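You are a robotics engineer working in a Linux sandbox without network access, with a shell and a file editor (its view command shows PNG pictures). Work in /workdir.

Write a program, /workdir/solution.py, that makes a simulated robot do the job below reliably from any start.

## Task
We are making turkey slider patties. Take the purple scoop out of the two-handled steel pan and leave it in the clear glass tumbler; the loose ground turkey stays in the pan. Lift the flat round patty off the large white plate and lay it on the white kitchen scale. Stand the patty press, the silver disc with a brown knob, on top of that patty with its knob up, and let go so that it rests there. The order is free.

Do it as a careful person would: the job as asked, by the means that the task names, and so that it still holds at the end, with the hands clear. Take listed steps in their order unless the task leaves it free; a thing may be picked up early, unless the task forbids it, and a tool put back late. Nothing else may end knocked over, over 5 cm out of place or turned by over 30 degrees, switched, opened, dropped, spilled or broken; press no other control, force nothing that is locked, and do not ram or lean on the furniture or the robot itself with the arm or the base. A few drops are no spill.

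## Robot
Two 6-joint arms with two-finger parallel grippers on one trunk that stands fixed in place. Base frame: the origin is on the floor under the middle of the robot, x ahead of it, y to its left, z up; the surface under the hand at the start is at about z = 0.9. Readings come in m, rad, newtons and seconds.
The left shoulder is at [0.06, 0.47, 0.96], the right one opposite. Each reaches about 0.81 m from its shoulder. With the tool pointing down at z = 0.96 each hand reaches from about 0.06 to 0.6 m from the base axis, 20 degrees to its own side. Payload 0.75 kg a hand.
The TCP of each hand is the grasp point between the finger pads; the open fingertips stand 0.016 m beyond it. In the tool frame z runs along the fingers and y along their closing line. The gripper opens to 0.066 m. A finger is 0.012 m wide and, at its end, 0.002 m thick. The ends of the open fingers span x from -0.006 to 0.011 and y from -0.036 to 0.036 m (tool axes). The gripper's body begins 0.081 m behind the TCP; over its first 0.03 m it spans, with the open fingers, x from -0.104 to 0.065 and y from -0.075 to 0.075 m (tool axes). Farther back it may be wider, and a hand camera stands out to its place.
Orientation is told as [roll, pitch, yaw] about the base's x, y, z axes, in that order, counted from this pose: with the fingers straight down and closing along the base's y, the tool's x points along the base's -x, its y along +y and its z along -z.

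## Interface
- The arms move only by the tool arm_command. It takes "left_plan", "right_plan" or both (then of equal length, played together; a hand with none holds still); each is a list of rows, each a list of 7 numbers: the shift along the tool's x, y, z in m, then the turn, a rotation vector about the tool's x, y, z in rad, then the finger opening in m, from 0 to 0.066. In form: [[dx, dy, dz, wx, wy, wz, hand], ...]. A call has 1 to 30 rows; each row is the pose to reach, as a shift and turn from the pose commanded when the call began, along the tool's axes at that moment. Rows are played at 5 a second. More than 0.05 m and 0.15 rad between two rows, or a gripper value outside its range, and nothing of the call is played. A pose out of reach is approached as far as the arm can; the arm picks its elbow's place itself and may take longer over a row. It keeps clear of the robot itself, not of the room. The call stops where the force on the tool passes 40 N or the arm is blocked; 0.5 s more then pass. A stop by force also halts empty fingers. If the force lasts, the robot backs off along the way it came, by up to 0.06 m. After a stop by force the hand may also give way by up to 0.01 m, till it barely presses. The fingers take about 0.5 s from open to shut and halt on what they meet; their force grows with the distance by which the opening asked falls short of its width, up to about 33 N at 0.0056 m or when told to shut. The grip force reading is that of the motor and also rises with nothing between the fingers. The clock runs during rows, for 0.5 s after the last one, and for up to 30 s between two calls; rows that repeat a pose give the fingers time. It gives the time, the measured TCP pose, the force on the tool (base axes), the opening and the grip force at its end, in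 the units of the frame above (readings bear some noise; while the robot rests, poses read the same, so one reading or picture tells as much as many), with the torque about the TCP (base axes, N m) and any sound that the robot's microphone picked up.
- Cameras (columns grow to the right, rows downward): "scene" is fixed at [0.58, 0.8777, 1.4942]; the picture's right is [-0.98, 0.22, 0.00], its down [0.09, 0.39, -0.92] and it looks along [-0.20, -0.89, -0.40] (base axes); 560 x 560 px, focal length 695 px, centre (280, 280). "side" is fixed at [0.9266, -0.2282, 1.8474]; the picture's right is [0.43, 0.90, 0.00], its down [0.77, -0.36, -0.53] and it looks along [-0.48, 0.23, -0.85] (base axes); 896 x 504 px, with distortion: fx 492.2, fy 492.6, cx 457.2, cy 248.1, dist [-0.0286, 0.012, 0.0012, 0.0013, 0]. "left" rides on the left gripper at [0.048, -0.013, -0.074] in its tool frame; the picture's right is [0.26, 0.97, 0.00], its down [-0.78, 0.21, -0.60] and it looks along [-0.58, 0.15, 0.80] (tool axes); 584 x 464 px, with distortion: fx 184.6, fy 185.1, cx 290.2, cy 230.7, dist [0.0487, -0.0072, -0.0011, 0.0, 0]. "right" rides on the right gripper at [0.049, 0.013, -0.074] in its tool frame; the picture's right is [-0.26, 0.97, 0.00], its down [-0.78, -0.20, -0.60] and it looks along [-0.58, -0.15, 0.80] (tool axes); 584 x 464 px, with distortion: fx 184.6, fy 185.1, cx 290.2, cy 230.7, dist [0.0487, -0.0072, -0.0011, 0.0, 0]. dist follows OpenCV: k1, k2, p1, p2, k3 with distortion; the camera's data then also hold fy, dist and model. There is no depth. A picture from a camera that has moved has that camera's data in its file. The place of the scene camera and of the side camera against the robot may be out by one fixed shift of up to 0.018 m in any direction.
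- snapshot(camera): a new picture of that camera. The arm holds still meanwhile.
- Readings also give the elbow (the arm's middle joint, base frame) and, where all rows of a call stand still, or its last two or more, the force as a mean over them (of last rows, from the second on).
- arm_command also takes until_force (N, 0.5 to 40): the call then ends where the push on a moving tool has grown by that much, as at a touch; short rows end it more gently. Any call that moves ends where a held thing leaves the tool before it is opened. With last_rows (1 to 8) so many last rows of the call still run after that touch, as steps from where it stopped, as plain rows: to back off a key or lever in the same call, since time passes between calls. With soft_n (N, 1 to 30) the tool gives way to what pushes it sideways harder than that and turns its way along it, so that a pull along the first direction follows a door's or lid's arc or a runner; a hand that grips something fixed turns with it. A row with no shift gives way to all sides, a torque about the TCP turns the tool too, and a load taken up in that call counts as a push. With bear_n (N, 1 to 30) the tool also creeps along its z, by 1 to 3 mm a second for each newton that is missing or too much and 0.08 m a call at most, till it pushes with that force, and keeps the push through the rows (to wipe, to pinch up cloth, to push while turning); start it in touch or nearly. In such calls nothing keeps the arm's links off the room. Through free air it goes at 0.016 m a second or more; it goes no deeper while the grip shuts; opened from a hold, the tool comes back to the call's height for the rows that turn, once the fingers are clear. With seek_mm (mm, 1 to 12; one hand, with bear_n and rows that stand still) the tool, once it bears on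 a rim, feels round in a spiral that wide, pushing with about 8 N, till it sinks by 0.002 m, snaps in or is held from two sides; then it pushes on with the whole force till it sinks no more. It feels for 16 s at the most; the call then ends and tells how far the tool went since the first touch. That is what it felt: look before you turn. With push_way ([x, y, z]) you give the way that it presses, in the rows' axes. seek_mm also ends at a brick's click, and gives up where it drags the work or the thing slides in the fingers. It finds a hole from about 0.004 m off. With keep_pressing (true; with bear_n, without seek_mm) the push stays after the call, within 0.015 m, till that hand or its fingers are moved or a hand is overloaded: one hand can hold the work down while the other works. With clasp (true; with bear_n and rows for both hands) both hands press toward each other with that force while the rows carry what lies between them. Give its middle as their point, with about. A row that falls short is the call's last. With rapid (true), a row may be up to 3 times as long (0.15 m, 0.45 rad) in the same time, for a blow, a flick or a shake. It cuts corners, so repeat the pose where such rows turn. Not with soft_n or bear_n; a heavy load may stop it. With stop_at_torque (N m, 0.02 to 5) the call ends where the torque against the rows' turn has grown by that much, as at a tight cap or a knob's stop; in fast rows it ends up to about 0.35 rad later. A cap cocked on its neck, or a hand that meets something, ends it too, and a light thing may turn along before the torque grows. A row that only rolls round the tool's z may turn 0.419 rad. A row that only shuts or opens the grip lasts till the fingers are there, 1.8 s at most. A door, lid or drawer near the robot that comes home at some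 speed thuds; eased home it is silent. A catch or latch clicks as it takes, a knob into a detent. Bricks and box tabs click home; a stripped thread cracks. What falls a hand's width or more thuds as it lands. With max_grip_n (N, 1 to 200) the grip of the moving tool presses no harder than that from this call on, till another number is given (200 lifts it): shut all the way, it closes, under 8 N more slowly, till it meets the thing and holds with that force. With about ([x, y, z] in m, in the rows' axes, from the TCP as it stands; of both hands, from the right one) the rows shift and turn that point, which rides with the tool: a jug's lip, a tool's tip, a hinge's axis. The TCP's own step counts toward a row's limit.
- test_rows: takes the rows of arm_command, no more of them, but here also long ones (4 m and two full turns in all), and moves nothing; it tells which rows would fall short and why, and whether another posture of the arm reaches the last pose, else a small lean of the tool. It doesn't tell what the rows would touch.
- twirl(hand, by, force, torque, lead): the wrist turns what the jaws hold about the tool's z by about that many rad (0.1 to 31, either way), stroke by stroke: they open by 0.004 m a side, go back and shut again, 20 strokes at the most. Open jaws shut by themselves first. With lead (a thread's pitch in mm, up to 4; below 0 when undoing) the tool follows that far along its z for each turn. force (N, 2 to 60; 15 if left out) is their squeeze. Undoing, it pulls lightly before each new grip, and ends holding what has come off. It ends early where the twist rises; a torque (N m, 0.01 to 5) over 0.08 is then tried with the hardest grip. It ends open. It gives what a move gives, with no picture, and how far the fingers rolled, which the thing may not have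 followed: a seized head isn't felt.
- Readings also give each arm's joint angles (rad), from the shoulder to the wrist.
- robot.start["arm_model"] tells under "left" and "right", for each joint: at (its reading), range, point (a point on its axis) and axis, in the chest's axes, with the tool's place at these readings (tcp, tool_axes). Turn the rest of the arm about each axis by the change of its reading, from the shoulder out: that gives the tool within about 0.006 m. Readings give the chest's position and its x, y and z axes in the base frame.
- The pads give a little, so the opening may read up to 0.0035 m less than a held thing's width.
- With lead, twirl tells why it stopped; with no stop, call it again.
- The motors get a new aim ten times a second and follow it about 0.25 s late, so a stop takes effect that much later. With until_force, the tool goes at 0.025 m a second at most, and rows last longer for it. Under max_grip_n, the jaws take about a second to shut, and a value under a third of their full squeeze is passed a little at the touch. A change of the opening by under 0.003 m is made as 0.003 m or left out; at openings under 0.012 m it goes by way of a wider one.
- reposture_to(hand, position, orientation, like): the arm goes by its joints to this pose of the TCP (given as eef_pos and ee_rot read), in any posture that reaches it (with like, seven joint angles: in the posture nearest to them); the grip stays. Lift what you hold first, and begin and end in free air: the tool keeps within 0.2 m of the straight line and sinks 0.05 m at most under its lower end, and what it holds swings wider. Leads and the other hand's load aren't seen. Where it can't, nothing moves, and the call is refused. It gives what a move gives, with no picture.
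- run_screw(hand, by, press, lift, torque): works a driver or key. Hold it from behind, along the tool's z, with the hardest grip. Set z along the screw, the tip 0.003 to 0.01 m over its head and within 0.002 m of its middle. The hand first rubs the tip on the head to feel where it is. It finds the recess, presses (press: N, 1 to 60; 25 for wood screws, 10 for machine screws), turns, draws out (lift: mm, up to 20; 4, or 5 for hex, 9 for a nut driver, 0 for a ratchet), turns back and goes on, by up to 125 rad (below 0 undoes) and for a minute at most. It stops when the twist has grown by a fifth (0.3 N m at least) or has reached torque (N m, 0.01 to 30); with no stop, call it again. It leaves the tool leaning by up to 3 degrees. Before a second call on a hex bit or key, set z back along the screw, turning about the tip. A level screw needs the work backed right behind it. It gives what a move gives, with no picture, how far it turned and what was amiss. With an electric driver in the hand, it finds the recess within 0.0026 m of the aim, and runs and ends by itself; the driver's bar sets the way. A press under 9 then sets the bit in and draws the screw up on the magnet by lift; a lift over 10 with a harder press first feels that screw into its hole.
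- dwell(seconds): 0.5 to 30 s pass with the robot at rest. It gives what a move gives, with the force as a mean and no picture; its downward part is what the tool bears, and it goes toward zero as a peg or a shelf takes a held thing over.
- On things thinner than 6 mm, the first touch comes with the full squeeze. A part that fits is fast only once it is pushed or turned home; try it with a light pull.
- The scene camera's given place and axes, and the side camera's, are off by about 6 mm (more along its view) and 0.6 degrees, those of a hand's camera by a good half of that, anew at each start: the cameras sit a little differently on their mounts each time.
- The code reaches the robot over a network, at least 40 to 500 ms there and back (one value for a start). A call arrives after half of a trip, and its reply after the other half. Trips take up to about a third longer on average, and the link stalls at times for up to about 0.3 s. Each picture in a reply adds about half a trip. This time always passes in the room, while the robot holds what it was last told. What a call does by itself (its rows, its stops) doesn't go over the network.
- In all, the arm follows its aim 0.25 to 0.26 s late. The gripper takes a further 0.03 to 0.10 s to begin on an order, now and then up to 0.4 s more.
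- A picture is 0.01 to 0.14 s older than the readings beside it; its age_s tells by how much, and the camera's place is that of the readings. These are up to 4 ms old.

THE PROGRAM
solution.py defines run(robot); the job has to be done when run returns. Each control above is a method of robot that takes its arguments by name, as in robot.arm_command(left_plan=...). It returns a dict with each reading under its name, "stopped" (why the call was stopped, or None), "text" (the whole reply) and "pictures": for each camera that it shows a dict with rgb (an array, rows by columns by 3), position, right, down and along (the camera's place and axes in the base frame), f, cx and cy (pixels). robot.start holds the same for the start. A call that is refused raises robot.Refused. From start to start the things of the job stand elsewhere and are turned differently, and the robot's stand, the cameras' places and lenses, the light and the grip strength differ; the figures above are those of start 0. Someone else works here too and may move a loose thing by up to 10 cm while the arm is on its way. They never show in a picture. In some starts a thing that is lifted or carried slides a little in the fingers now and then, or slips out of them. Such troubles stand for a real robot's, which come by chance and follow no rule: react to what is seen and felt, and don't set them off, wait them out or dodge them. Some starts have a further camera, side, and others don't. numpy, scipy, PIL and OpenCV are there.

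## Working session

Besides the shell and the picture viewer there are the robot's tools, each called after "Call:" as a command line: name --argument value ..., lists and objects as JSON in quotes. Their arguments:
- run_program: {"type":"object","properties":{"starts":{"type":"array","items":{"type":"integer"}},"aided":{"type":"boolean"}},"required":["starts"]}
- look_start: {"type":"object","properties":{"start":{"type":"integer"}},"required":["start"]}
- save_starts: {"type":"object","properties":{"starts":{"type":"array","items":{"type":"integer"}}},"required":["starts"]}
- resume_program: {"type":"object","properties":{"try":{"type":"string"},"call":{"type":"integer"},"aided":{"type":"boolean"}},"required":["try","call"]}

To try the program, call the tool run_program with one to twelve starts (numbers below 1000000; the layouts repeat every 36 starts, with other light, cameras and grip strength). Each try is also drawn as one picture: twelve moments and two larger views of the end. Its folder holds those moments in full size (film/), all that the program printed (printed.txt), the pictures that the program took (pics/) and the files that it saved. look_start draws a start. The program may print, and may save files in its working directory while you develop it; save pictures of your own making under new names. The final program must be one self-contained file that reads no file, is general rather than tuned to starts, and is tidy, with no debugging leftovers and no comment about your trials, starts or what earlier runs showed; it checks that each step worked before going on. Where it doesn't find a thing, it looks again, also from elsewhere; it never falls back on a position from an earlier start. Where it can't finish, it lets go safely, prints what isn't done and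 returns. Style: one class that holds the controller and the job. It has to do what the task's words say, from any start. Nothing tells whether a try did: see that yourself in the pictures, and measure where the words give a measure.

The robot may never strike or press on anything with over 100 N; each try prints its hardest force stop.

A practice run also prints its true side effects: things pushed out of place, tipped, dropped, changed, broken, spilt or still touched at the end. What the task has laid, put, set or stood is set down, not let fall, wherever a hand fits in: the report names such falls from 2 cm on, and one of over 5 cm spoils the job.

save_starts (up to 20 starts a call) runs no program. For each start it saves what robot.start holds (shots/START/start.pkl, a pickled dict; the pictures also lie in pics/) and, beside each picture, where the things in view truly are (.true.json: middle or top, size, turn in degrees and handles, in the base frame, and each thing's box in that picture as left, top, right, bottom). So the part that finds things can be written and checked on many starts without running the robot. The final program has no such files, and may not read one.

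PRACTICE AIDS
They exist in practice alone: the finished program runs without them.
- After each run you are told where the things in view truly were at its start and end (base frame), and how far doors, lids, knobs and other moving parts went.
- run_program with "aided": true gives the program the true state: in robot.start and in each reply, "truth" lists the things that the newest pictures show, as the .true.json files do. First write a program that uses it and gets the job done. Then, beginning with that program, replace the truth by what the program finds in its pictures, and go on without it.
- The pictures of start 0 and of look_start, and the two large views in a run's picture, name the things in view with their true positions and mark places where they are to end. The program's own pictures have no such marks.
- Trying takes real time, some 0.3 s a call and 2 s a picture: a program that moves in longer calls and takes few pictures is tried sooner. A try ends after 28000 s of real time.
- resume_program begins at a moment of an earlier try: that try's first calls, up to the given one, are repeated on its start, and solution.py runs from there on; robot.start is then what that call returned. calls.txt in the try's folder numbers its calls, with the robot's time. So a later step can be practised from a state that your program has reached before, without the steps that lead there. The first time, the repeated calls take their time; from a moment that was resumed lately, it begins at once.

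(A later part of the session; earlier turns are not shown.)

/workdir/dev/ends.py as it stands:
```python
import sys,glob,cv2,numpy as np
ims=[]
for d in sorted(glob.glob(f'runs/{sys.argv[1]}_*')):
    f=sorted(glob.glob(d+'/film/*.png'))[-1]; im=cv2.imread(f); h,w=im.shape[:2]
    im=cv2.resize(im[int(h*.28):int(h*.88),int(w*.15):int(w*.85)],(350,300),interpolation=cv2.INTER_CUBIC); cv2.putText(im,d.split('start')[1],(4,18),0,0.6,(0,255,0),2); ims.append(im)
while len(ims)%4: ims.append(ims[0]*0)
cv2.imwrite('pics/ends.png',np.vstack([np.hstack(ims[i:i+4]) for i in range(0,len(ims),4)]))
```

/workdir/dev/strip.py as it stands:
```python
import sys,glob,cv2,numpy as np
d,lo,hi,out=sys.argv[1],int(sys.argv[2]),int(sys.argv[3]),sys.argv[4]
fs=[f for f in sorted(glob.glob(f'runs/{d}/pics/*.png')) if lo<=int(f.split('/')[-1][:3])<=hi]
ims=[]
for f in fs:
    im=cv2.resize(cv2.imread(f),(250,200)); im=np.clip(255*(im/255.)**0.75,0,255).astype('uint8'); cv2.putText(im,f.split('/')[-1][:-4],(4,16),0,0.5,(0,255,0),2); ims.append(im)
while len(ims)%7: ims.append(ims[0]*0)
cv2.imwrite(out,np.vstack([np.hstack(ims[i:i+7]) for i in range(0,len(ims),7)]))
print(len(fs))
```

View /workdir/runs/044_start179/film.png

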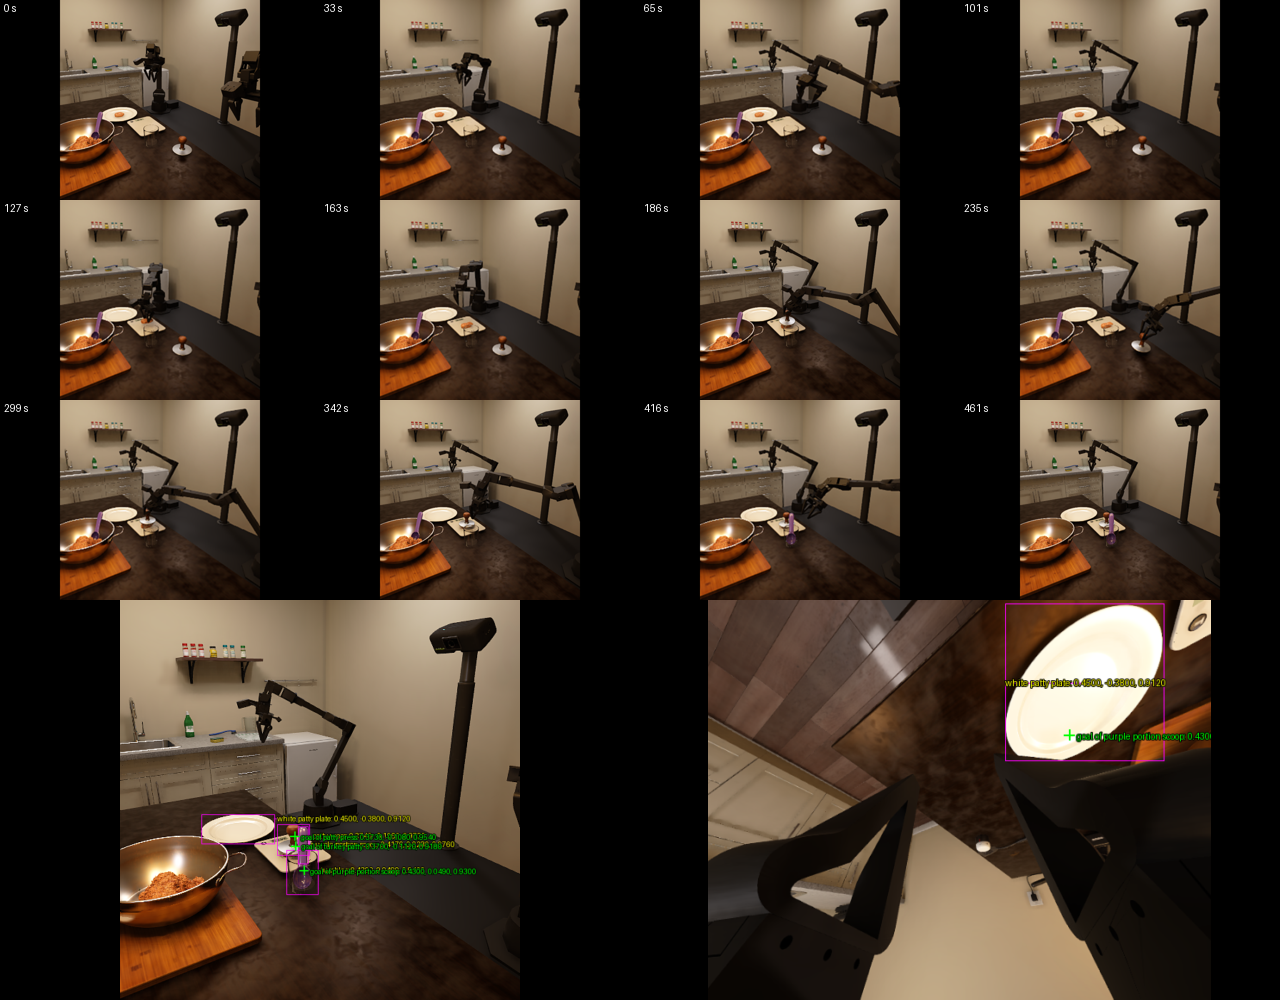

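View /workdir/pics/s179.png

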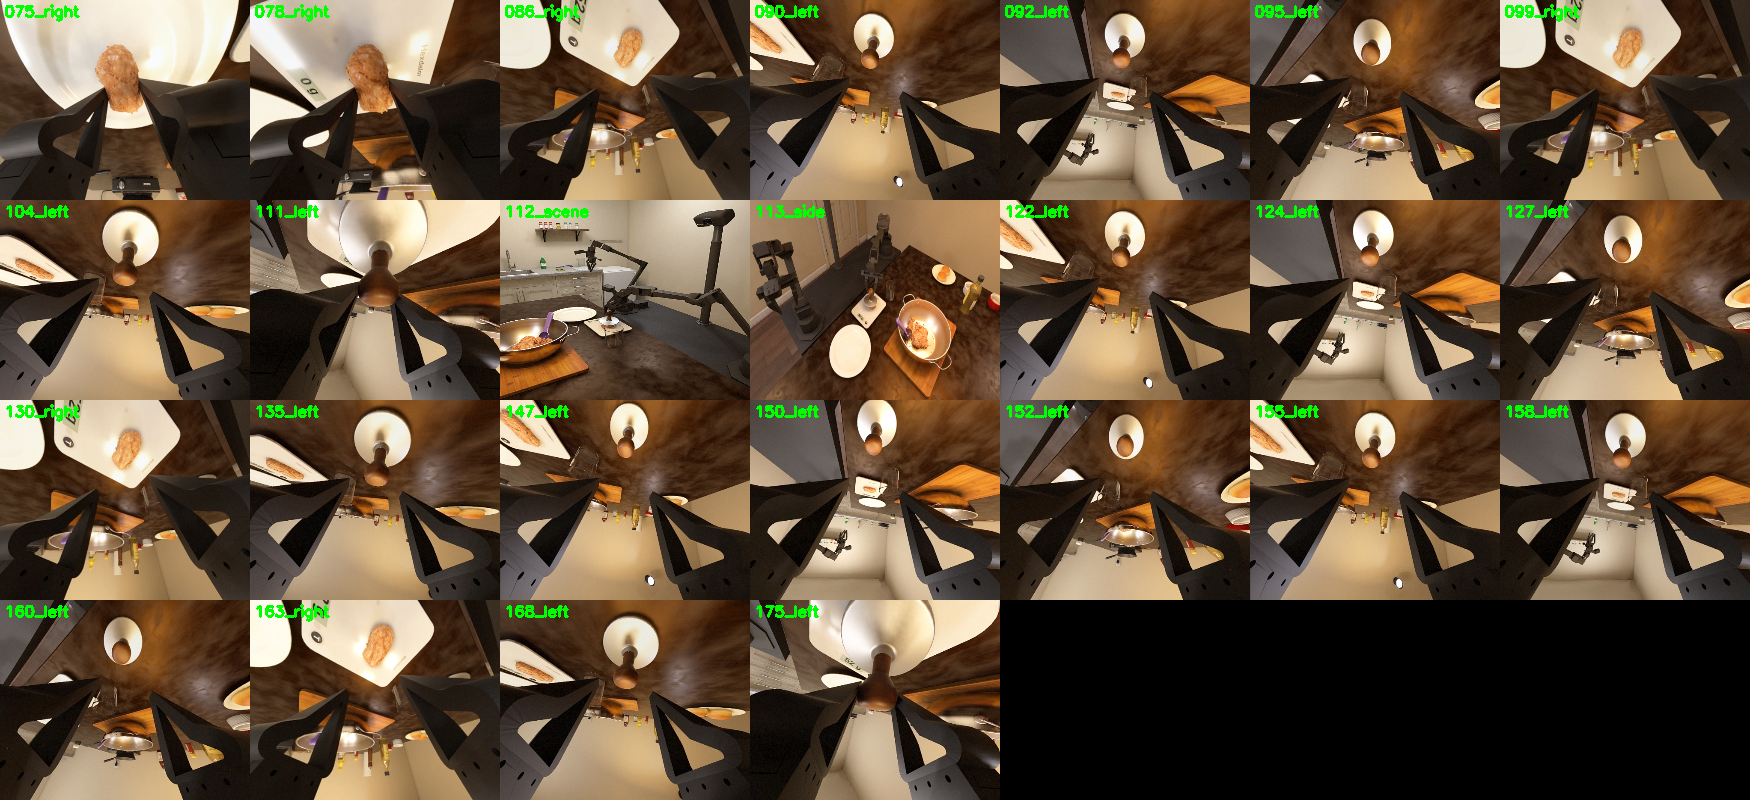

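View /workdir/pics/s175.png

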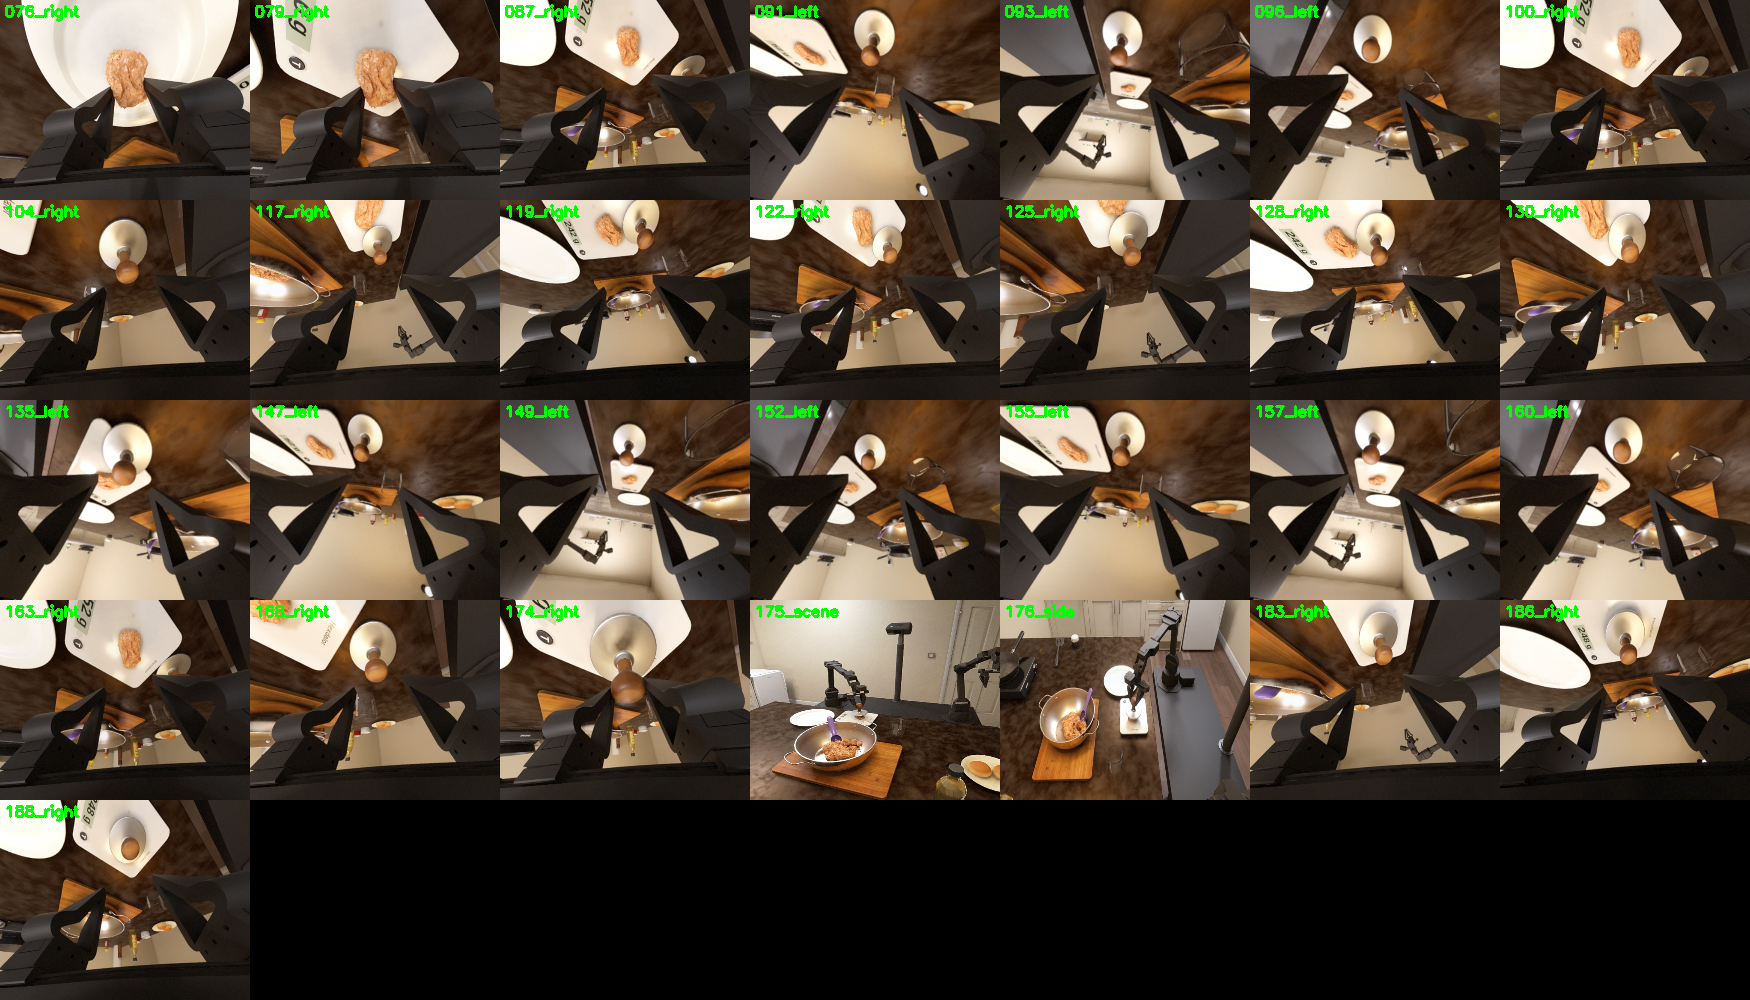

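View /workdir/pics/ends.png

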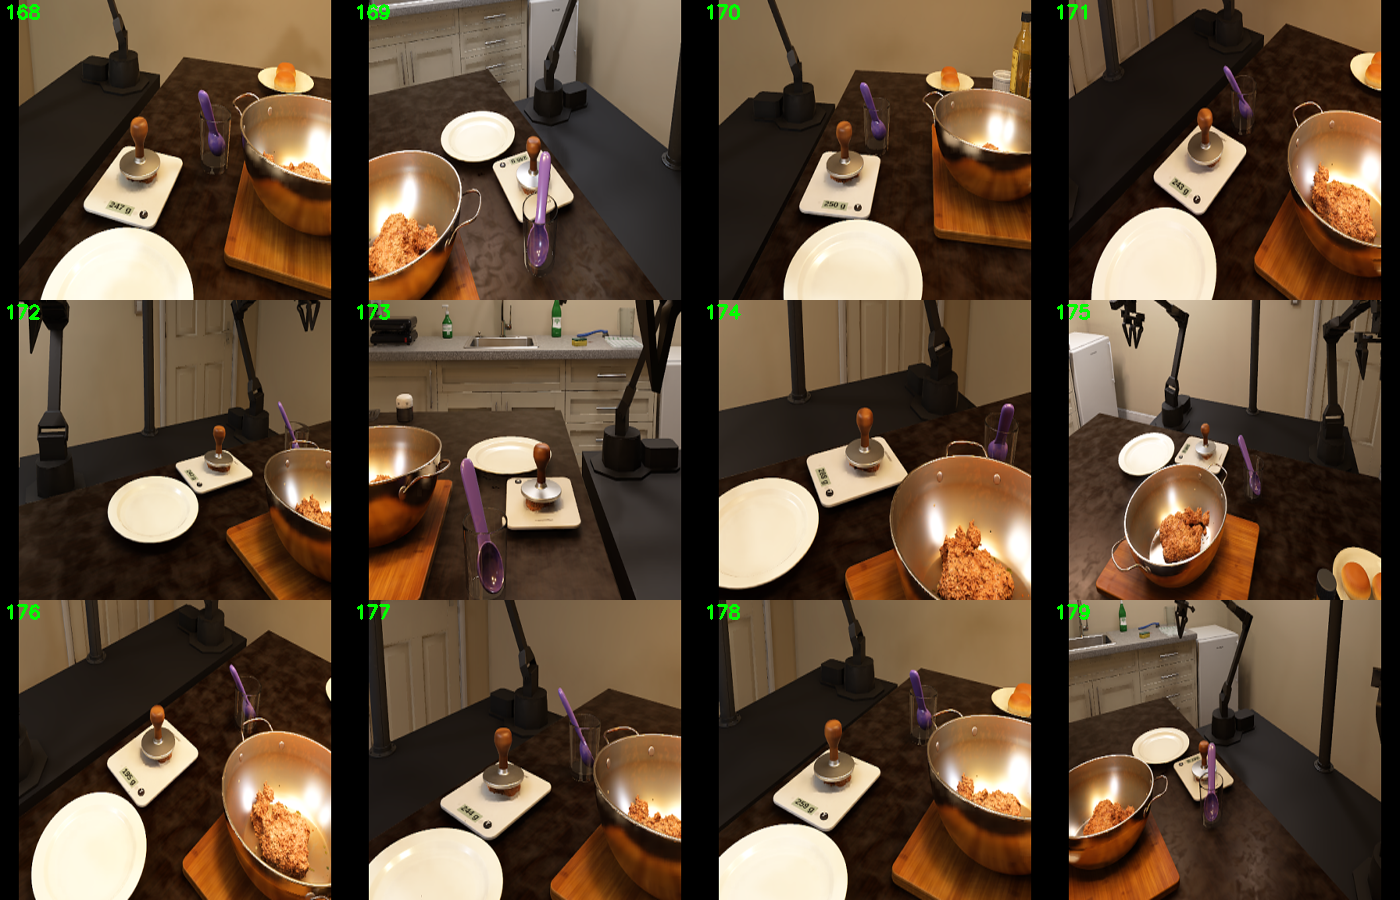

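Call:
run_program --starts '[156,157,158,159,160,161,162,163,164,165,166,167]'

```text
start 156: the program ran to its end; ended at 353 s after 182 calls; force stops 0; side effects: none; picture: runs/045_start156/film.png
truly, at the start (base frame, m): purple portion scoop middle [0.654, -0.123, 0.984], turned 45.0 degrees; tumbler middle [0.461, 0.122, 0.946], turned -101.0 degrees; turkey patty middle [0.45, -0.38, 0.915]; kitchen scale pan top [0.37, -0.112, 0.918], turned 0.0 degrees; patty press middle [0.298, 0.102, 0.937], turned 6.0 degrees; kitchen scale tare button middle [0.425, -0.216, 0.919], slid to -0.0 (shut 0.0, open 0.002); kitchen scale middle [0.37, -0.13, 0.909], turned 0.0 degrees; white patty plate middle [0.45, -0.38, 0.912], turned -90.0 degrees
truly, at the end (base frame, m): purple portion scoop middle [0.453, 0.099, 0.976], turned 70.0 degrees; tumbler middle [0.461, 0.122, 0.946], turned -101.0 degrees; turkey patty middle [0.372, -0.11, 0.925]; kitchen scale pan top [0.37, -0.112, 0.918], turned 0.0 degrees; patty press middle [0.377, -0.113, 0.971], turned -15.0 degrees; white patty plate middle [0.45, -0.38, 0.912], turned -90.0 degrees
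truly, parts that move: kitchen scale tare button slides from 0 (shut) to 2 (open) mm: -0 at the start, -0 to -0 on the way, -0 at the end
Done.

start 157: the program ran to its end; ended at 447 s after 203 calls; force stops 0; side effects: none; picture: runs/045_start157/film.png
truly, at the start (base frame, m): purple portion scoop middle [0.654, -0.123, 0.984], turned 45.0 degrees; tumbler middle [0.449, 0.149, 0.946], turned -65.0 degrees; turkey patty middle [0.45, -0.38, 0.915]; kitchen scale pan top [0.37, -0.112, 0.918], turned 0.0 degrees; patty press middle [0.299, 0.175, 0.937], turned -20.0 degrees; kitchen scale middle [0.37, -0.13, 0.909], turned 0.0 degrees; kitchen scale tare button middle [0.425, -0.216, 0.919], slid to -0.0 (shut 0.0, open 0.002); white patty plate middle [0.45, -0.38, 0.912], turned -90.0 degrees
truly, at the end (base frame, m): purple portion scoop middle [0.444, 0.125, 0.976], turned 75.0 degrees; tumbler middle [0.449, 0.149, 0.946], turned -65.0 degrees; turkey patty middle [0.372, -0.108, 0.926]; kitchen scale pan top [0.37, -0.112, 0.918], turned 0.0 degrees; patty press middle [0.371, -0.11, 0.972], turned -48.0 degrees; white patty plate middle [0.45, -0.38, 0.912], turned -90.0 degrees
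truly, parts that move: kitchen scale tare button slides from 0 (shut) to 2 (open) mm: -0 at the start, -0 to -0 on the way, -0 at the end
stand_press: the press is not in the left hand
Done.

start 158: the program ran to its end; ended at 404 s after 183 calls; force stops 0; side effects: none; picture: runs/045_start158/film.png
truly, at the start (base frame, m): purple portion scoop middle [0.654, -0.023, 0.984], turned 45.0 degrees; tumbler middle [0.465, 0.282, 0.946], turned 145.0 degrees; turkey patty middle [0.45, -0.28, 0.915]; kitchen scale pan top [0.37, -0.012, 0.918], turned 0.0 degrees; patty press middle [0.298, 0.207, 0.937], turned 0.0 degrees; kitchen scale middle [0.37, -0.03, 0.909], turned 0.0 degrees; kitchen scale tare button middle [0.425, -0.116, 0.919], slid to -0.0 (shut 0.0, open 0.002); white patty plate middle [0.45, -0.28, 0.912], turned -90.0 degrees
truly, at the end (base frame, m): purple portion scoop middle [0.449, 0.264, 0.976], turned 46.0 degrees; tumbler middle [0.465, 0.282, 0.946], turned 145.0 degrees; turkey patty middle [0.373, -0.013, 0.926]; kitchen scale pan top [0.37, -0.012, 0.918], turned 0.0 degrees; patty press middle [0.363, -0.014, 0.973], turned -9.0 degrees; white patty plate middle [0.45, -0.28, 0.912], turned -90.0 degrees
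truly, parts that move: kitchen scale tare button slides from 0 (shut) to 2 (open) mm: -0 at the start, -0 to -0 on the way, -0 at the end
Done.

start 159: the program ran to its end; ended at 424 s after 205 calls; force stops 0; side effects: none; picture: runs/045_start159/film.png
truly, at the start (base frame, m): purple portion scoop middle [0.654, -0.023, 0.984], turned 45.0 degrees; tumbler middle [0.473, 0.294, 0.946], turned -20.0 degrees; turkey patty middle [0.45, -0.28, 0.915]; kitchen scale pan top [0.37, -0.012, 0.918], turned 0.0 degrees; patty press middle [0.33, 0.235, 0.937], turned 54.0 degrees; kitchen scale middle [0.37, -0.03, 0.909], turned 0.0 degrees; white patty plate middle [0.45, -0.28, 0.912], turned -90.0 degrees; kitchen scale tare button middle [0.425, -0.116, 0.919], slid to -0.0 (shut 0.0, open 0.002)
truly, at the end (base frame, m): purple portion scoop middle [0.488, 0.273, 0.976], turned 120.0 degrees; tumbler middle [0.473, 0.294, 0.946], turned -20.0 degrees; turkey patty middle [0.372, -0.01, 0.926]; kitchen scale pan top [0.37, -0.012, 0.918], turned 0.0 degrees; patty press middle [0.371, -0.009, 0.973], turned 38.0 degrees; white patty plate middle [0.45, -0.28, 0.912], turned -90.0 degrees
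truly, parts that move: kitchen scale tare button slides from 0 (shut) to 2 (open) mm: -0 at the start, -0 to -0 on the way, -0 at the end
Done.

start 160: the program ran to its end; ended at 380 s after 176 calls; force stops 0; side effects: none; picture: runs/045_start160/film.png
truly, at the start (base frame, m): purple portion scoop middle [0.654, -0.023, 0.984], turned 45.0 degrees; tumbler middle [0.467, 0.223, 0.946], turned -18.0 degrees; turkey patty middle [0.45, -0.28, 0.915]; kitchen scale pan top [0.37, -0.012, 0.918], turned 0.0 degrees; patty press middle [0.291, 0.245, 0.937], turned -159.0 degrees; kitchen scale middle [0.37, -0.03, 0.909], turned 0.0 degrees; kitchen scale tare button middle [0.425, -0.116, 0.919], slid to -0.0 (shut 0.0, open 0.002); white patty plate middle [0.45, -0.28, 0.912], turned -90.0 degrees
truly, at the end (base frame, m): purple portion scoop middle [0.454, 0.202, 0.976], turned 56.0 degrees; tumbler middle [0.467, 0.223, 0.946], turned -18.0 degrees; turkey patty middle [0.374, -0.011, 0.925]; kitchen scale pan top [0.37, -0.012, 0.918], turned 0.0 degrees; patty press middle [0.372, -0.011, 0.971], turned -173.0 degrees; white patty plate middle [0.45, -0.28, 0.912], turned -90.0 degrees
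truly, parts that move: kitchen scale tare button slides from 0 (shut) to 2 (open) mm: -0 at the start, -0 to -0 on the way, -0 at the end
Done.

start 161: the program ran to its end; ended at 538 s after 247 calls; force stops 0; side effects: none; picture: runs/045_start161/film.png
truly, at the start (base frame, m): purple portion scoop middle [0.654, -0.073, 0.984], turned 45.0 degrees; tumbler middle [0.45, 0.126, 0.946], turned -53.0 degrees; turkey patty middle [0.45, -0.33, 0.915]; kitchen scale pan top [0.37, -0.062, 0.918], turned 0.0 degrees; patty press middle [0.31, 0.185, 0.937], turned 145.0 degrees; kitchen scale tare button middle [0.425, -0.166, 0.919], slid to -0.0 (shut 0.0, open 0.002); kitchen scale middle [0.37, -0.08, 0.909], turned 0.0 degrees; white patty plate middle [0.45, -0.33, 0.912], turned -90.0 degrees
truly, at the end (base frame, m): purple portion scoop middle [0.448, 0.101, 0.976], turned 90.0 degrees; tumbler middle [0.45, 0.126, 0.946], turned -53.0 degrees; turkey patty middle [0.371, -0.059, 0.926]; kitchen scale pan top [0.37, -0.062, 0.918], turned 0.0 degrees; patty press middle [0.369, -0.059, 0.972], turned 134.0 degrees; white patty plate middle [0.45, -0.33, 0.912], turned -90.0 degrees
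truly, parts that move: kitchen scale tare button slides from 0 (shut) to 2 (open) mm: -0 at the start, -0 to -0 on the way, -0 at the end
stand_press: the press is not in the left hand
stand_press: the press is not in the left hand
Done.

start 162: the program ran to its end; ended at 344 s after 175 calls; force stops 0; side effects: none; picture: runs/045_start162/film.png
truly, at the start (base frame, m): purple portion scoop middle [0.654, -0.123, 0.984], turned 45.0 degrees; tumbler middle [0.496, 0.168, 0.946], turned -174.0 degrees; turkey patty middle [0.45, -0.38, 0.915]; kitchen scale pan top [0.37, -0.112, 0.918], turned 0.0 degrees; patty press middle [0.326, 0.081, 0.937], turned 72.0 degrees; kitchen scale middle [0.37, -0.13, 0.909], turned 0.0 degrees; kitchen scale tare button middle [0.425, -0.216, 0.919], slid to -0.0 (shut 0.0, open 0.002); white patty plate middle [0.45, -0.38, 0.912], turned -90.0 degrees; slider bun middle [0.68, 0.475, 0.922]
truly, at the end (base frame, m): purple portion scoop middle [0.489, 0.144, 0.976], turned 72.0 degrees; tumbler middle [0.496, 0.168, 0.946], turned -174.0 degrees; kitchen scale pan top [0.37, -0.112, 0.918], turned 0.0 degrees; patty press middle [0.372, -0.107, 0.972], turned 57.0 degrees; white patty plate middle [0.45, -0.38, 0.912], turned -90.0 degrees
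truly, parts that move: kitchen scale tare button slides from 0 (shut) to 2 (open) mm: -0 at the start, -0 to -0 on the way, -0 at the end
Done.

start 163: the program ran to its end; ended at 454 s after 218 calls; force stops 1, the hardest at 40 N; side effects: none; picture: runs/045_start163/film.png
truly, at the start (base frame, m): purple portion scoop middle [0.654, -0.023, 0.984], turned 45.0 degrees; tumbler middle [0.513, 0.26, 0.946], turned 0.0 degrees; turkey patty middle [0.45, -0.28, 0.915]; kitchen scale pan top [0.37, -0.012, 0.918], turned 0.0 degrees; patty press middle [0.285, 0.165, 0.937], turned 107.0 degrees; kitchen scale tare button middle [0.425, -0.116, 0.919], slid to -0.0 (shut 0.0, open 0.002); kitchen scale middle [0.37, -0.03, 0.909], turned 0.0 degrees; white patty plate middle [0.45, -0.28, 0.912], turned -90.0 degrees
truly, at the end (base frame, m): purple portion scoop middle [0.523, 0.237, 0.976], turned 112.0 degrees; tumbler middle [0.513, 0.26, 0.946], turned 0.0 degrees; turkey patty middle [0.373, -0.009, 0.926]; kitchen scale pan top [0.37, -0.012, 0.918], turned 0.0 degrees; patty press middle [0.366, -0.009, 0.973], turned 100.0 degrees; white patty plate middle [0.45, -0.28, 0.912], turned -90.0 degrees
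truly, parts that move: kitchen scale tare button slides from 0 (shut) to 2 (open) mm: -0 at the start, -0 to -0 on the way, -0 at the end
Done.

start 164: the program ran to its end; ended at 400 s after 195 calls; force stops 0; side effects: none; picture: runs/045_start164/film.png
truly, at the start (base frame, m): purple portion scoop middle [0.654, -0.123, 0.984], turned 45.0 degrees; tumbler middle [0.534, 0.174, 0.946], turned -25.0 degrees; turkey patty middle [0.45, -0.38, 0.915]; kitchen scale pan top [0.37, -0.112, 0.918], turned 0.0 degrees; patty press middle [0.299, 0.115, 0.937], turned 85.0 degrees; kitchen scale middle [0.37, -0.13, 0.909], turned 0.0 degrees; kitchen scale tare button middle [0.425, -0.216, 0.919], slid to -0.0 (shut 0.0, open 0.002); white patty plate middle [0.45, -0.38, 0.912], turned -90.0 degrees
truly, at the end (base frame, m): purple portion scoop middle [0.519, 0.154, 0.976], turned 54.0 degrees; tumbler middle [0.534, 0.174, 0.946], turned -25.0 degrees; turkey patty middle [0.371, -0.111, 0.926]; kitchen scale pan top [0.37, -0.112, 0.918], turned 0.0 degrees; patty press middle [0.372, -0.11, 0.973], turned 66.0 degrees; white patty plate middle [0.45, -0.38, 0.912], turned -90.0 degrees
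truly, parts that move: kitchen scale tare button slides from 0 (shut) to 2 (open) mm: -0 at the start, -0 to -0 on the way, -0 at the end
Done.

start 165: the program ran to its end; ended at 397 s after 174 calls; force stops 0; side effects: none; picture: runs/045_start165/film.png
truly, at the start (base frame, m): purple portion scoop middle [0.654, -0.023, 0.984], turned 45.0 degrees; tumbler middle [0.486, 0.149, 0.946], turned -159.0 degrees; turkey patty middle [0.45, -0.28, 0.915]; kitchen scale pan top [0.37, -0.012, 0.918], turned 0.0 degrees; patty press middle [0.334, 0.236, 0.937], turned 101.0 degrees; kitchen scale middle [0.37, -0.03, 0.909], turned 0.0 degrees; kitchen scale tare button middle [0.425, -0.116, 0.919], slid to -0.0 (shut 0.0, open 0.002); white patty plate middle [0.45, -0.28, 0.912], turned -90.0 degrees
truly, at the end (base frame, m): purple portion scoop middle [0.478, 0.125, 0.976], turned 75.0 degrees; tumbler middle [0.486, 0.149, 0.946], turned -159.0 degrees; kitchen scale pan top [0.37, -0.012, 0.918], turned 0.0 degrees; patty press middle [0.367, -0.007, 0.973], turned 85.0 degrees; white patty plate middle [0.45, -0.28, 0.912], turned -90.0 degrees
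truly, parts that move: kitchen scale tare button slides from 0 (shut) to 2 (open) mm: -0 at the start, -0 to -0 on the way, -0 at the end
Done.

start 166: the program ran to its end; ended at 361 s after 182 calls; force stops 0; side effects: none; picture: runs/045_start166/film.png
truly, at the start (base frame, m): purple portion scoop middle [0.654, -0.323, 0.984], turned 45.0 degrees; tumbler middle [0.474, -0.07, 0.946], turned -48.0 degrees; turkey patty middle [0.45, -0.58, 0.915]; kitchen scale pan top [0.37, -0.312, 0.918], turned 0.0 degrees; patty press middle [0.32, -0.029, 0.937], turned -106.0 degrees; kitchen scale middle [0.37, -0.33, 0.909], turned 0.0 degrees; kitchen scale tare button middle [0.425, -0.416, 0.919], slid to -0.0 (shut 0.0, open 0.002); white patty plate middle [0.45, -0.58, 0.912], turned -90.0 degrees
truly, at the end (base frame, m): purple portion scoop middle [0.456, -0.086, 0.976], turned 48.0 degrees; tumbler middle [0.474, -0.07, 0.946], turned -48.0 degrees; turkey patty middle [0.372, -0.315, 0.926]; kitchen scale pan top [0.37, -0.312, 0.918], turned 0.0 degrees; patty press middle [0.37, -0.314, 0.973], turned -139.0 degrees; white patty plate middle [0.45, -0.58, 0.912], turned -90.0 degrees; kitchen scale tare button middle [0.425, -0.416, 0.919], slid to -0.0 (shut 0.0, open 0.002); kitchen scale middle [0.37, -0.33, 0.909], turned 0.0 degrees
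truly, parts that move: kitchen scale tare button slides from 0 (shut) to 2 (open) mm: -0 at the start, -0 to -0 on the way, -0 at the end
Done.

start 167: the program ran to its end; ended at 370 s after 174 calls; force stops 0; side effects: none; picture: runs/045_start167/film.png
truly, at the start (base frame, m): purple portion scoop middle [0.704, -0.173, 0.984], turned 45.0 degrees; tumbler middle [0.501, 0.074, 0.946], turned 91.0 degrees; turkey patty middle [0.5, -0.43, 0.915]; kitchen scale pan top [0.42, -0.162, 0.918], turned 0.0 degrees; patty press middle [0.334, 0.096, 0.937], turned -172.0 degrees; kitchen scale middle [0.42, -0.18, 0.909], turned 0.0 degrees; kitchen scale tare button middle [0.475, -0.266, 0.919], slid to -0.0 (shut 0.0, open 0.002); white patty plate middle [0.5, -0.43, 0.912], turned -90.0 degrees
truly, at the end (base frame, m): purple portion scoop middle [0.494, 0.05, 0.976], turned 74.0 degrees; tumbler middle [0.501, 0.074, 0.946], turned 91.0 degrees; turkey patty middle [0.422, -0.161, 0.926]; kitchen scale pan top [0.42, -0.162, 0.918], turned 0.0 degrees; patty press middle [0.423, -0.165, 0.972], turned 164.0 degrees; white patty plate middle [0.5, -0.43, 0.912], turned -90.0 degrees; kitchen scale tare button middle [0.475, -0.266, 0.919], slid to -0.0 (shut 0.0, open 0.002)
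truly, parts that move: kitchen scale tare button slides from 0 (shut) to 2 (open) mm: -0 at the start, -0 to -0 on the way, -0 at the end
Done.
```

```bash
cd /workdir; PYTHONPATH=$PYTHONPATH:dev python dev/ends.py 045; cat runs/045_start163/printed.txt; grep -v -E "^[0-9]+ [0-9.]+ s (arm_command|snapshot)$" runs/045_start163/calls.txt; sed -n 125,220p runs/045_start163/calls.txt | paste - - - - ; python dev/strip.py 045_start163 100 220 pics/s163.png; cat src/c_arms.py
```

```text
Done.
1 0.8 s reposture_to
2 1.6 s reposture_to
55 119.0 s reposture_to
124 249.1 s reposture_to
125 250.3 s arm_command	126 252.4 s arm_command	127 252.5 s snapshot	128 254.4 s arm_command
129 256.0 s arm_command	130 257.4 s arm_command	131 259.8 s arm_command	132 262.7 s arm_command
133 283.4 s arm_command	134 288.9 s arm_command	135 292.9 s arm_command	136 292.9 s snapshot
137 297.0 s arm_command	138 297.2 s snapshot	139 299.9 s arm_command	140 300.0 s snapshot
141 300.2 s snapshot	142 300.4 s snapshot	143 302.1 s arm_command	144 307.6 s arm_command
145 307.7 s snapshot	146 309.7 s arm_command	147 311.5 s arm_command	148 312.9 s arm_command
149 314.5 s arm_command	150 315.9 s arm_command	151 317.5 s arm_command	152 319.2 s arm_command
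153 320.6 s arm_command	154 322.6 s arm_command	155 329.2 s arm_command	156 331.6 s arm_command
157 334.2 s arm_command	158 339.9 s arm_command	159 339.9 s snapshot	160 345.6 s arm_command
161 345.7 s snapshot	162 348.7 s arm_command	163 348.8 s snapshot	164 349.0 s snapshot
165 349.2 s snapshot	166 355.2 s arm_command	167 357.2 s arm_command	168 363.0 s arm_command
169 363.1 s snapshot	170 369.6 s arm_command	171 369.7 s snapshot	172 372.5 s arm_command
173 372.6 s snapshot	174 372.8 s snapshot	175 373.0 s snapshot	176 378.8 s arm_command
177 380.0 s arm_command	178 381.4 s arm_command	179 385.6 s arm_command	180 387.0 s arm_command
181 388.8 s arm_command	182 390.1 s arm_command	183 391.1 s arm_command	184 397.2 s arm_command
185 397.2 s snapshot	186 402.3 s arm_command	187 402.4 s snapshot	188 405.5 s arm_command
189 405.5 s snapshot	190 405.7 s snapshot	191 405.9 s snapshot	192 407.1 s arm_command
193 409.7 s arm_command	194 409.8 s snapshot	195 414.2 s arm_command	196 414.3 s snapshot
197 417.1 s arm_command	198 417.1 s snapshot	199 417.4 s snapshot	200 417.5 s snapshot
201 419.5 s arm_command	202 422.3 s arm_command	203 422.4 s snapshot	204 426.9 s arm_command
205 426.9 s snapshot	206 429.6 s arm_command	207 429.7 s snapshot	208 429.9 s snapshot
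209 430.1 s snapshot	210 434.6 s arm_command	211 438.8 s arm_command	212 438.9 s snapshot
213 443.6 s arm_command	214 443.6 s snapshot	215 446.6 s arm_command	216 446.6 s snapshot
217 448.9 s arm_command	218 453.5 s arm_command		
37


class Job:
    """The controller of both arms, what it knows of the table, and the job."""

    def __init__(self, robot):
        self.robot = robot
        self.reading, self.joints = {}, {}
        self.note(robot.start)
        self.aim = dict(self.joints)
        self.opening = {hand: OPEN for hand in HANDS}
        self.learnt = {hand: np.zeros_like(TRAIL) for hand in HANDS}
        self.mount = {hand: inverse(self.reading[hand]) @ new_view(hand, robot.start["pictures"][hand]).given
                      for hand in HANDS}
        self.fixed = [name for name in FIXED if name in robot.start["pictures"]]
        self.state, self.spread = FIRST_STATE.copy(), np.diag(FIRST_SPREAD ** 2)
        self.landmarks, self.things, self.held = set(), {}, {}
        # Grasps at which the scoop was lost, the height to keep while the table is unknown, and a free place for the press.
        self.missed, self.unknown, self.press_home = [], 0.13, None

    # Moving.

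    def note(self, reply):
        self.reply = reply
        for hand in HANDS:
            axes = Rotation.from_euler("xyz", reply[hand + "_ee_rot"]).as_matrix() @ TOOL_DOWN
            self.reading[hand] = frame(reply[hand + "_eef_pos"], axes)
            read = np.array(reply[hand + "_joint angles"])[[0, 1, 3, 4, 5, 6]]
            finer = backward(hand, self.reading[hand])
            self.joints[hand] = finer if np.abs(finer - read).max() < 0.01 else read

    def offsets(self, hand):
        return self.state[SLOTS[hand]][:6]

    def posture(self, hand):
        return self.joints[hand] + self.offsets(hand)

    def pose(self, hand):
        return forward(hand, self.posture(hand))

    def gap(self, hand):
        return self.reply[hand + "_finger_gap"]

    def within_range(self, hand, q):
        return ((JOINT_LOW < q - self.offsets(hand)) & (q - self.offsets(hand) < JOINT_HIGH)).all()

    def solve(self, hand, pose):
        q = backward(hand, pose)
        return q if self.within_range(hand, q) else None

    def trail(self, hand, q):
        reach = np.linalg.norm((apply(forward(hand, q), [0, 0, -0.1]) - SHOULDER[hand])[:2])
        return TRAIL + reach * TRAIL_PER_REACH + self.learnt[hand]

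    def reset_aim(self, hand):
        """Make the robot's commanded pose known again by setting it outright."""
        self.aim[hand] = self.joints[hand]
        q = np.clip(self.joints[hand] - self.trail(hand, self.joints[hand]).mean(0), JOINT_LOW, JOINT_HIGH)
        pose = forward(hand, q)
        self.note(self.robot.reposture_to(
            hand=hand, position=pose[:3, 3].tolist(), like=np.insert(q, 2, 0.0).tolist(),
            orientation=Rotation.from_matrix(pose[:3, :3] @ TOOL_DOWN).as_euler("xyz").tolist()))
        self.aim[hand] = q

    def play(self, hand, aims, **options):
        """Send joint aims as rows, thirty to a call; False if the robot stopped short."""
        steps, pending = [self.aim[hand]], list(aims)
        while pending:
            shift, angle = distance(forward(hand, steps[-1]), forward(hand, pending[0]))
            if shift > 0.048 or angle > 0.145:
                pending.insert(0, (steps[-1] + pending[0]) / 2)
            else:
                steps.append(pending.pop(0))
        for first in range(1, len(steps), 30):
            origin = inverse(forward(hand, self.aim[hand]))
            moves = [origin @ forward(hand, aim) for aim in steps[first:first + 30]]
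            rows = [[*move[:3, 3].tolist(), *turn_vector(move[:3, :3]).tolist(), self.opening[hand]] for move in moves]
            self.note(self.robot.arm_command(**{hand + "_plan": rows}, **options))
            self.aim[hand] = steps[first:first + 30][-1]
            if self.reply["stopped"] or any("out of reach" in key for key in self.reply):
                self.reset_aim(hand)
                if hand in self.held:
                    self.check_hold(hand)
                return False
        return True

    def lead(self, hand, postures):
        """Aims that lead each joint through postures by as much as it trails, and the way each joint goes last."""
        at, aim, way, aims = self.joints[hand], self.aim[hand], np.zeros(6), []
        for wanted in np.subtract(postures, self.offsets(hand)):
            moving = np.abs(wanted - at) > 0.0008
            way = np.where(moving, np.sign(wanted - at), way)
            aim = np.where(moving, wanted - np.where(way > 0, *self.trail(hand, wanted)), aim)
            at = np.where(moving, wanted, at)
            aims.append(aim)
        return aims + [aim], way

    def follow(self, hand, postures, free=True):
        """Go through postures; a move that ends in free air tells how far the joints trail.

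        Friction may read as a push and yielding meat as a lost load, so a stopped move is taken up again."""
        for _ in range(6):
            aims, way = self.lead(hand, postures)
            if self.play(hand, aims):
                break
            postures = postures[np.abs(np.subtract(postures, self.posture(hand))).sum(1).argmin():]
        else:
            raise RuntimeError(f"the {hand} arm is held up")
        if free:
            miss = np.array([way > 0, way < 0]) * (self.joints[hand] - aims[-1] - self.trail(hand, self.joints[hand]))
            self.learnt[hand] = np.clip(self.learnt[hand] + 0.35 * miss, -TRAIL_SLACK, TRAIL_SLACK)

    def line(self, hand, start, goal, step=0.02):
        """Postures along a straight line of the tool; None if a part of it is out of reach."""
        postures = [self.solve(hand, pose) for pose in straight(start, goal, step)]
        return None if any(q is None for q in postures) else postures

    def glide(self, hand, goal, step=0.02, free=True):
        postures = self.line(hand, self.pose(hand), goal, step)
        if postures is None:
            raise RuntimeError(f"a straight move is out of the {hand} arm's reach")
        self.follow(hand, postures, free)

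    def approach(self, hand, goal, tolerance=0.003):
        """Go straight to a goal. The joints stick on small moves, so a miss is mended by backing off and coming again."""
        start = self.pose(hand)
        near = between(goal, start, min(0.02 / distance(start, goal)[0], 0.8))
        for _ in range(3):
            self.glide(hand, near, 0.008)
            self.glide(hand, goal, 0.005)
            if distance(self.pose(hand), goal)[0] < tolerance:
                return

    def swing(self, hand, first, second, step=0.03):
        """Postures along a straight line of the joints."""
        shift = distance(forward(hand, first), forward(hand, second))[0]
        count = int(max(shift / step, np.abs(second - first).max() / (3.5 * step))) + 1
        return [first + (second - first) * (i + 1) / count for i in range(count)]

    def grip(self, hand, opening, force=200):
        self.opening[hand] = opening
        if not any(self.play(hand, [self.aim[hand]] * 3, max_grip_n=force) for _ in range(3)):
            raise RuntimeError(f"the {hand} fingers are held up")
```

View /workdir/runs/045_start163/film.png

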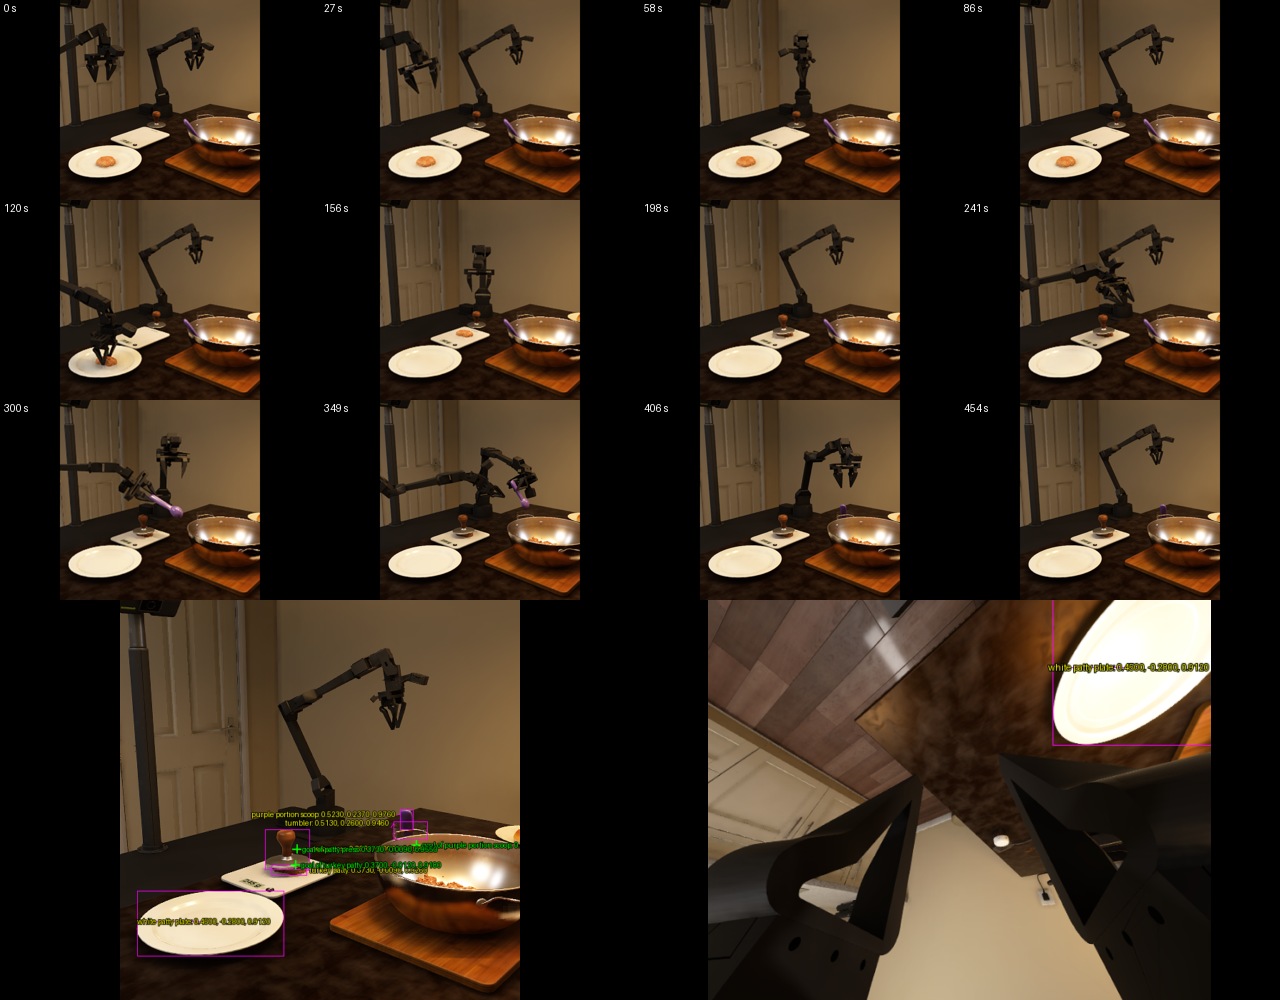

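```bash
cd /workdir; cp solution.py dev/good_045.py; sed -n 112,128p runs/045_start163/calls.txt; cat > solution.py <<'EOF'
def run(robot):
    s = robot.start
    print(s.get("text"))
    for c in ("scene", "side", "right"):
        try:
            robot.snapshot(camera=c)
        except Exception as e:
            print(c, e)
    print(robot.dwell(seconds=1)["text"])
EOF
```

```text
112 228.1 s snapshot
113 231.8 s arm_command
114 236.4 s arm_command
115 236.5 s snapshot
116 240.7 s arm_command
117 240.8 s snapshot
118 243.9 s arm_command
119 243.9 s snapshot
120 244.1 s snapshot
121 244.2 s snapshot
122 247.1 s arm_command
123 248.3 s arm_command
124 249.1 s reposture_to
125 250.3 s arm_command
126 252.4 s arm_command
127 252.5 s snapshot
128 254.4 s arm_command
```

Call:
resume_program --try "045_start163" --call 123 --aided true

```text
start 163: the program ran to its end; ended at 250 s after 4 calls; force stops 1, the hardest at 40 N; side effects: none; picture: runs/046_start163/film.png
truly, at the start (base frame, m): purple portion scoop middle [0.654, -0.023, 0.984], turned 45.0 degrees; tumbler middle [0.513, 0.26, 0.946], turned 0.0 degrees; turkey patty middle [0.45, -0.28, 0.915]; kitchen scale pan top [0.37, -0.012, 0.918], turned 0.0 degrees; patty press middle [0.285, 0.165, 0.937], turned 107.0 degrees; kitchen scale tare button middle [0.425, -0.116, 0.919], slid to -0.0 (shut 0.0, open 0.002); kitchen scale middle [0.37, -0.03, 0.909], turned 0.0 degrees; white patty plate middle [0.45, -0.28, 0.912], turned -90.0 degrees
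truly, at the end (base frame, m): purple portion scoop middle [0.654, -0.023, 0.984], turned 45.0 degrees; tumbler middle [0.513, 0.26, 0.946], turned 0.0 degrees; turkey patty middle [0.373, -0.009, 0.926]; kitchen scale pan top [0.37, -0.012, 0.918], turned 0.0 degrees; patty press middle [0.366, -0.009, 0.973], turned 100.0 degrees; kitchen scale tare button middle [0.425, -0.116, 0.919], slid to -0.0 (shut 0.0, open 0.002); ground turkey lump middle [0.714, 0.031, 0.941]; ground turkey lump middle [0.741, 0.002, 0.942]; ground turkey lump middle [0.669, 0.06, 0.934]; steel mixing pan middle [0.751, 0.05, 0.969], turned -90.0 degrees; ground turkey lump middle [0.762, 0.025, 0.941]; ground turkey lump middle [0.736, 0.056, 0.94]; ground turkey scrap middle [0.665, 0.106, 0.935]; ground turkey lump middle [0.711, 0.091, 0.927]; kitchen scale middle [0.37, -0.03, 0.909], turned 0.0 degrees; white patty plate middle [0.45, -0.28, 0.912], turned -90.0 degrees
truly, parts that move: kitchen scale tare button slides from 0 (shut) to 2 (open) mm: -0 at the start, -0 to -0 on the way, -0 at the end
time_s: 248.3
left_eef_pos: [0.2686, 0.5461, 1.1988]
left_ee_rot: [-0.035, -0.181, 0.283]
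left_force: [-2.3, 1.7, -4.2]
left_mean force: [1.76, 0.52, -5.2]
left_wrist_torque: [0.06, -0.36, -0.03]
left_finger_gap: 0.0659
left_grip_force: 0.0
left_joint angles: [-0.401, -0.456, 0.0, 1.543, 0.059, 1.88, -0.099]
left_elbow: [-0.012, 0.4389, 1.2559]
right_eef_pos: [0.5806, -0.0978, 1.1546]
right_ee_rot: [0.089, -0.831, 0.518]
right_force: [-16.5, -11.0, -12.9]
right_mean force: [20.82, 15.21, 9.88]
right_wrist_torque: [0.14, -0.34, 0.01]
right_finger_gap: 0.05
right_grip_force: 0.1
right_joint angles: [0.614, 0.571, 0.0, 0.628, 0.019, 1.108, 0.056]
right_elbow: [0.2332, -0.3469, 1.18]
right joints allow a turn about the tool's z of: [2.967, -2.967]
chest position: [-0.0001, 0.0, 0.9599]
chest axes: [[1.0, 0.0, 0.0], [0.0, 1.0, 0.0], [0.0, 0.0, 1.0]]
stops so far: 1, the hardest at 40 N
stopped in row 2 (right hand): the force on the tool passed its limit at 40 N (the readings are from after the stop); the commanded pose is now the measured one
time_s: 250.2
left_eef_pos: [0.2685, 0.5461, 1.1989]
left_ee_rot: [-0.035, -0.181, 0.283]
left_force: [-2.4, 0.9, -2.4]
left_mean force: [-1.55, 0.78, -3.53]
left_wrist_torque: [0.01, -0.27, -0.06]
left_finger_gap: 0.0659
left_grip_force: 0.0
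left_joint angles: [-0.401, -0.456, 0.0, 1.541, 0.059, 1.88, -0.099]
left_elbow: [-0.012, 0.4389, 1.2559]
right_eef_pos: [0.5806, -0.0978, 1.1551]
right_ee_rot: [0.091, -0.833, 0.518]
right_force: [-13.7, -10.5, -11.0]
right_mean force: [-14.49, -9.99, -11.73]
right_wrist_torque: [0.14, -0.26, 0.01]
right_finger_gap: 0.05
right_grip_force: 0.2
right_joint angles: [0.614, 0.571, 0.0, 0.627, 0.019, 1.108, 0.056]
right_elbow: [0.2332, -0.3469, 1.18]
chest position: [-0.0001, 0.0, 0.9599]
chest axes: [[1.0, 0.0, 0.0], [0.0, 1.0, 0.0], [0.0, 0.0, 1.0]]
stops so far: 1, the hardest at 40 N
```

```bash
cd /workdir; cp dev/good_045.py solution.py; cmp solution.py dev/built.py && echo restored
```

```text
restored
```

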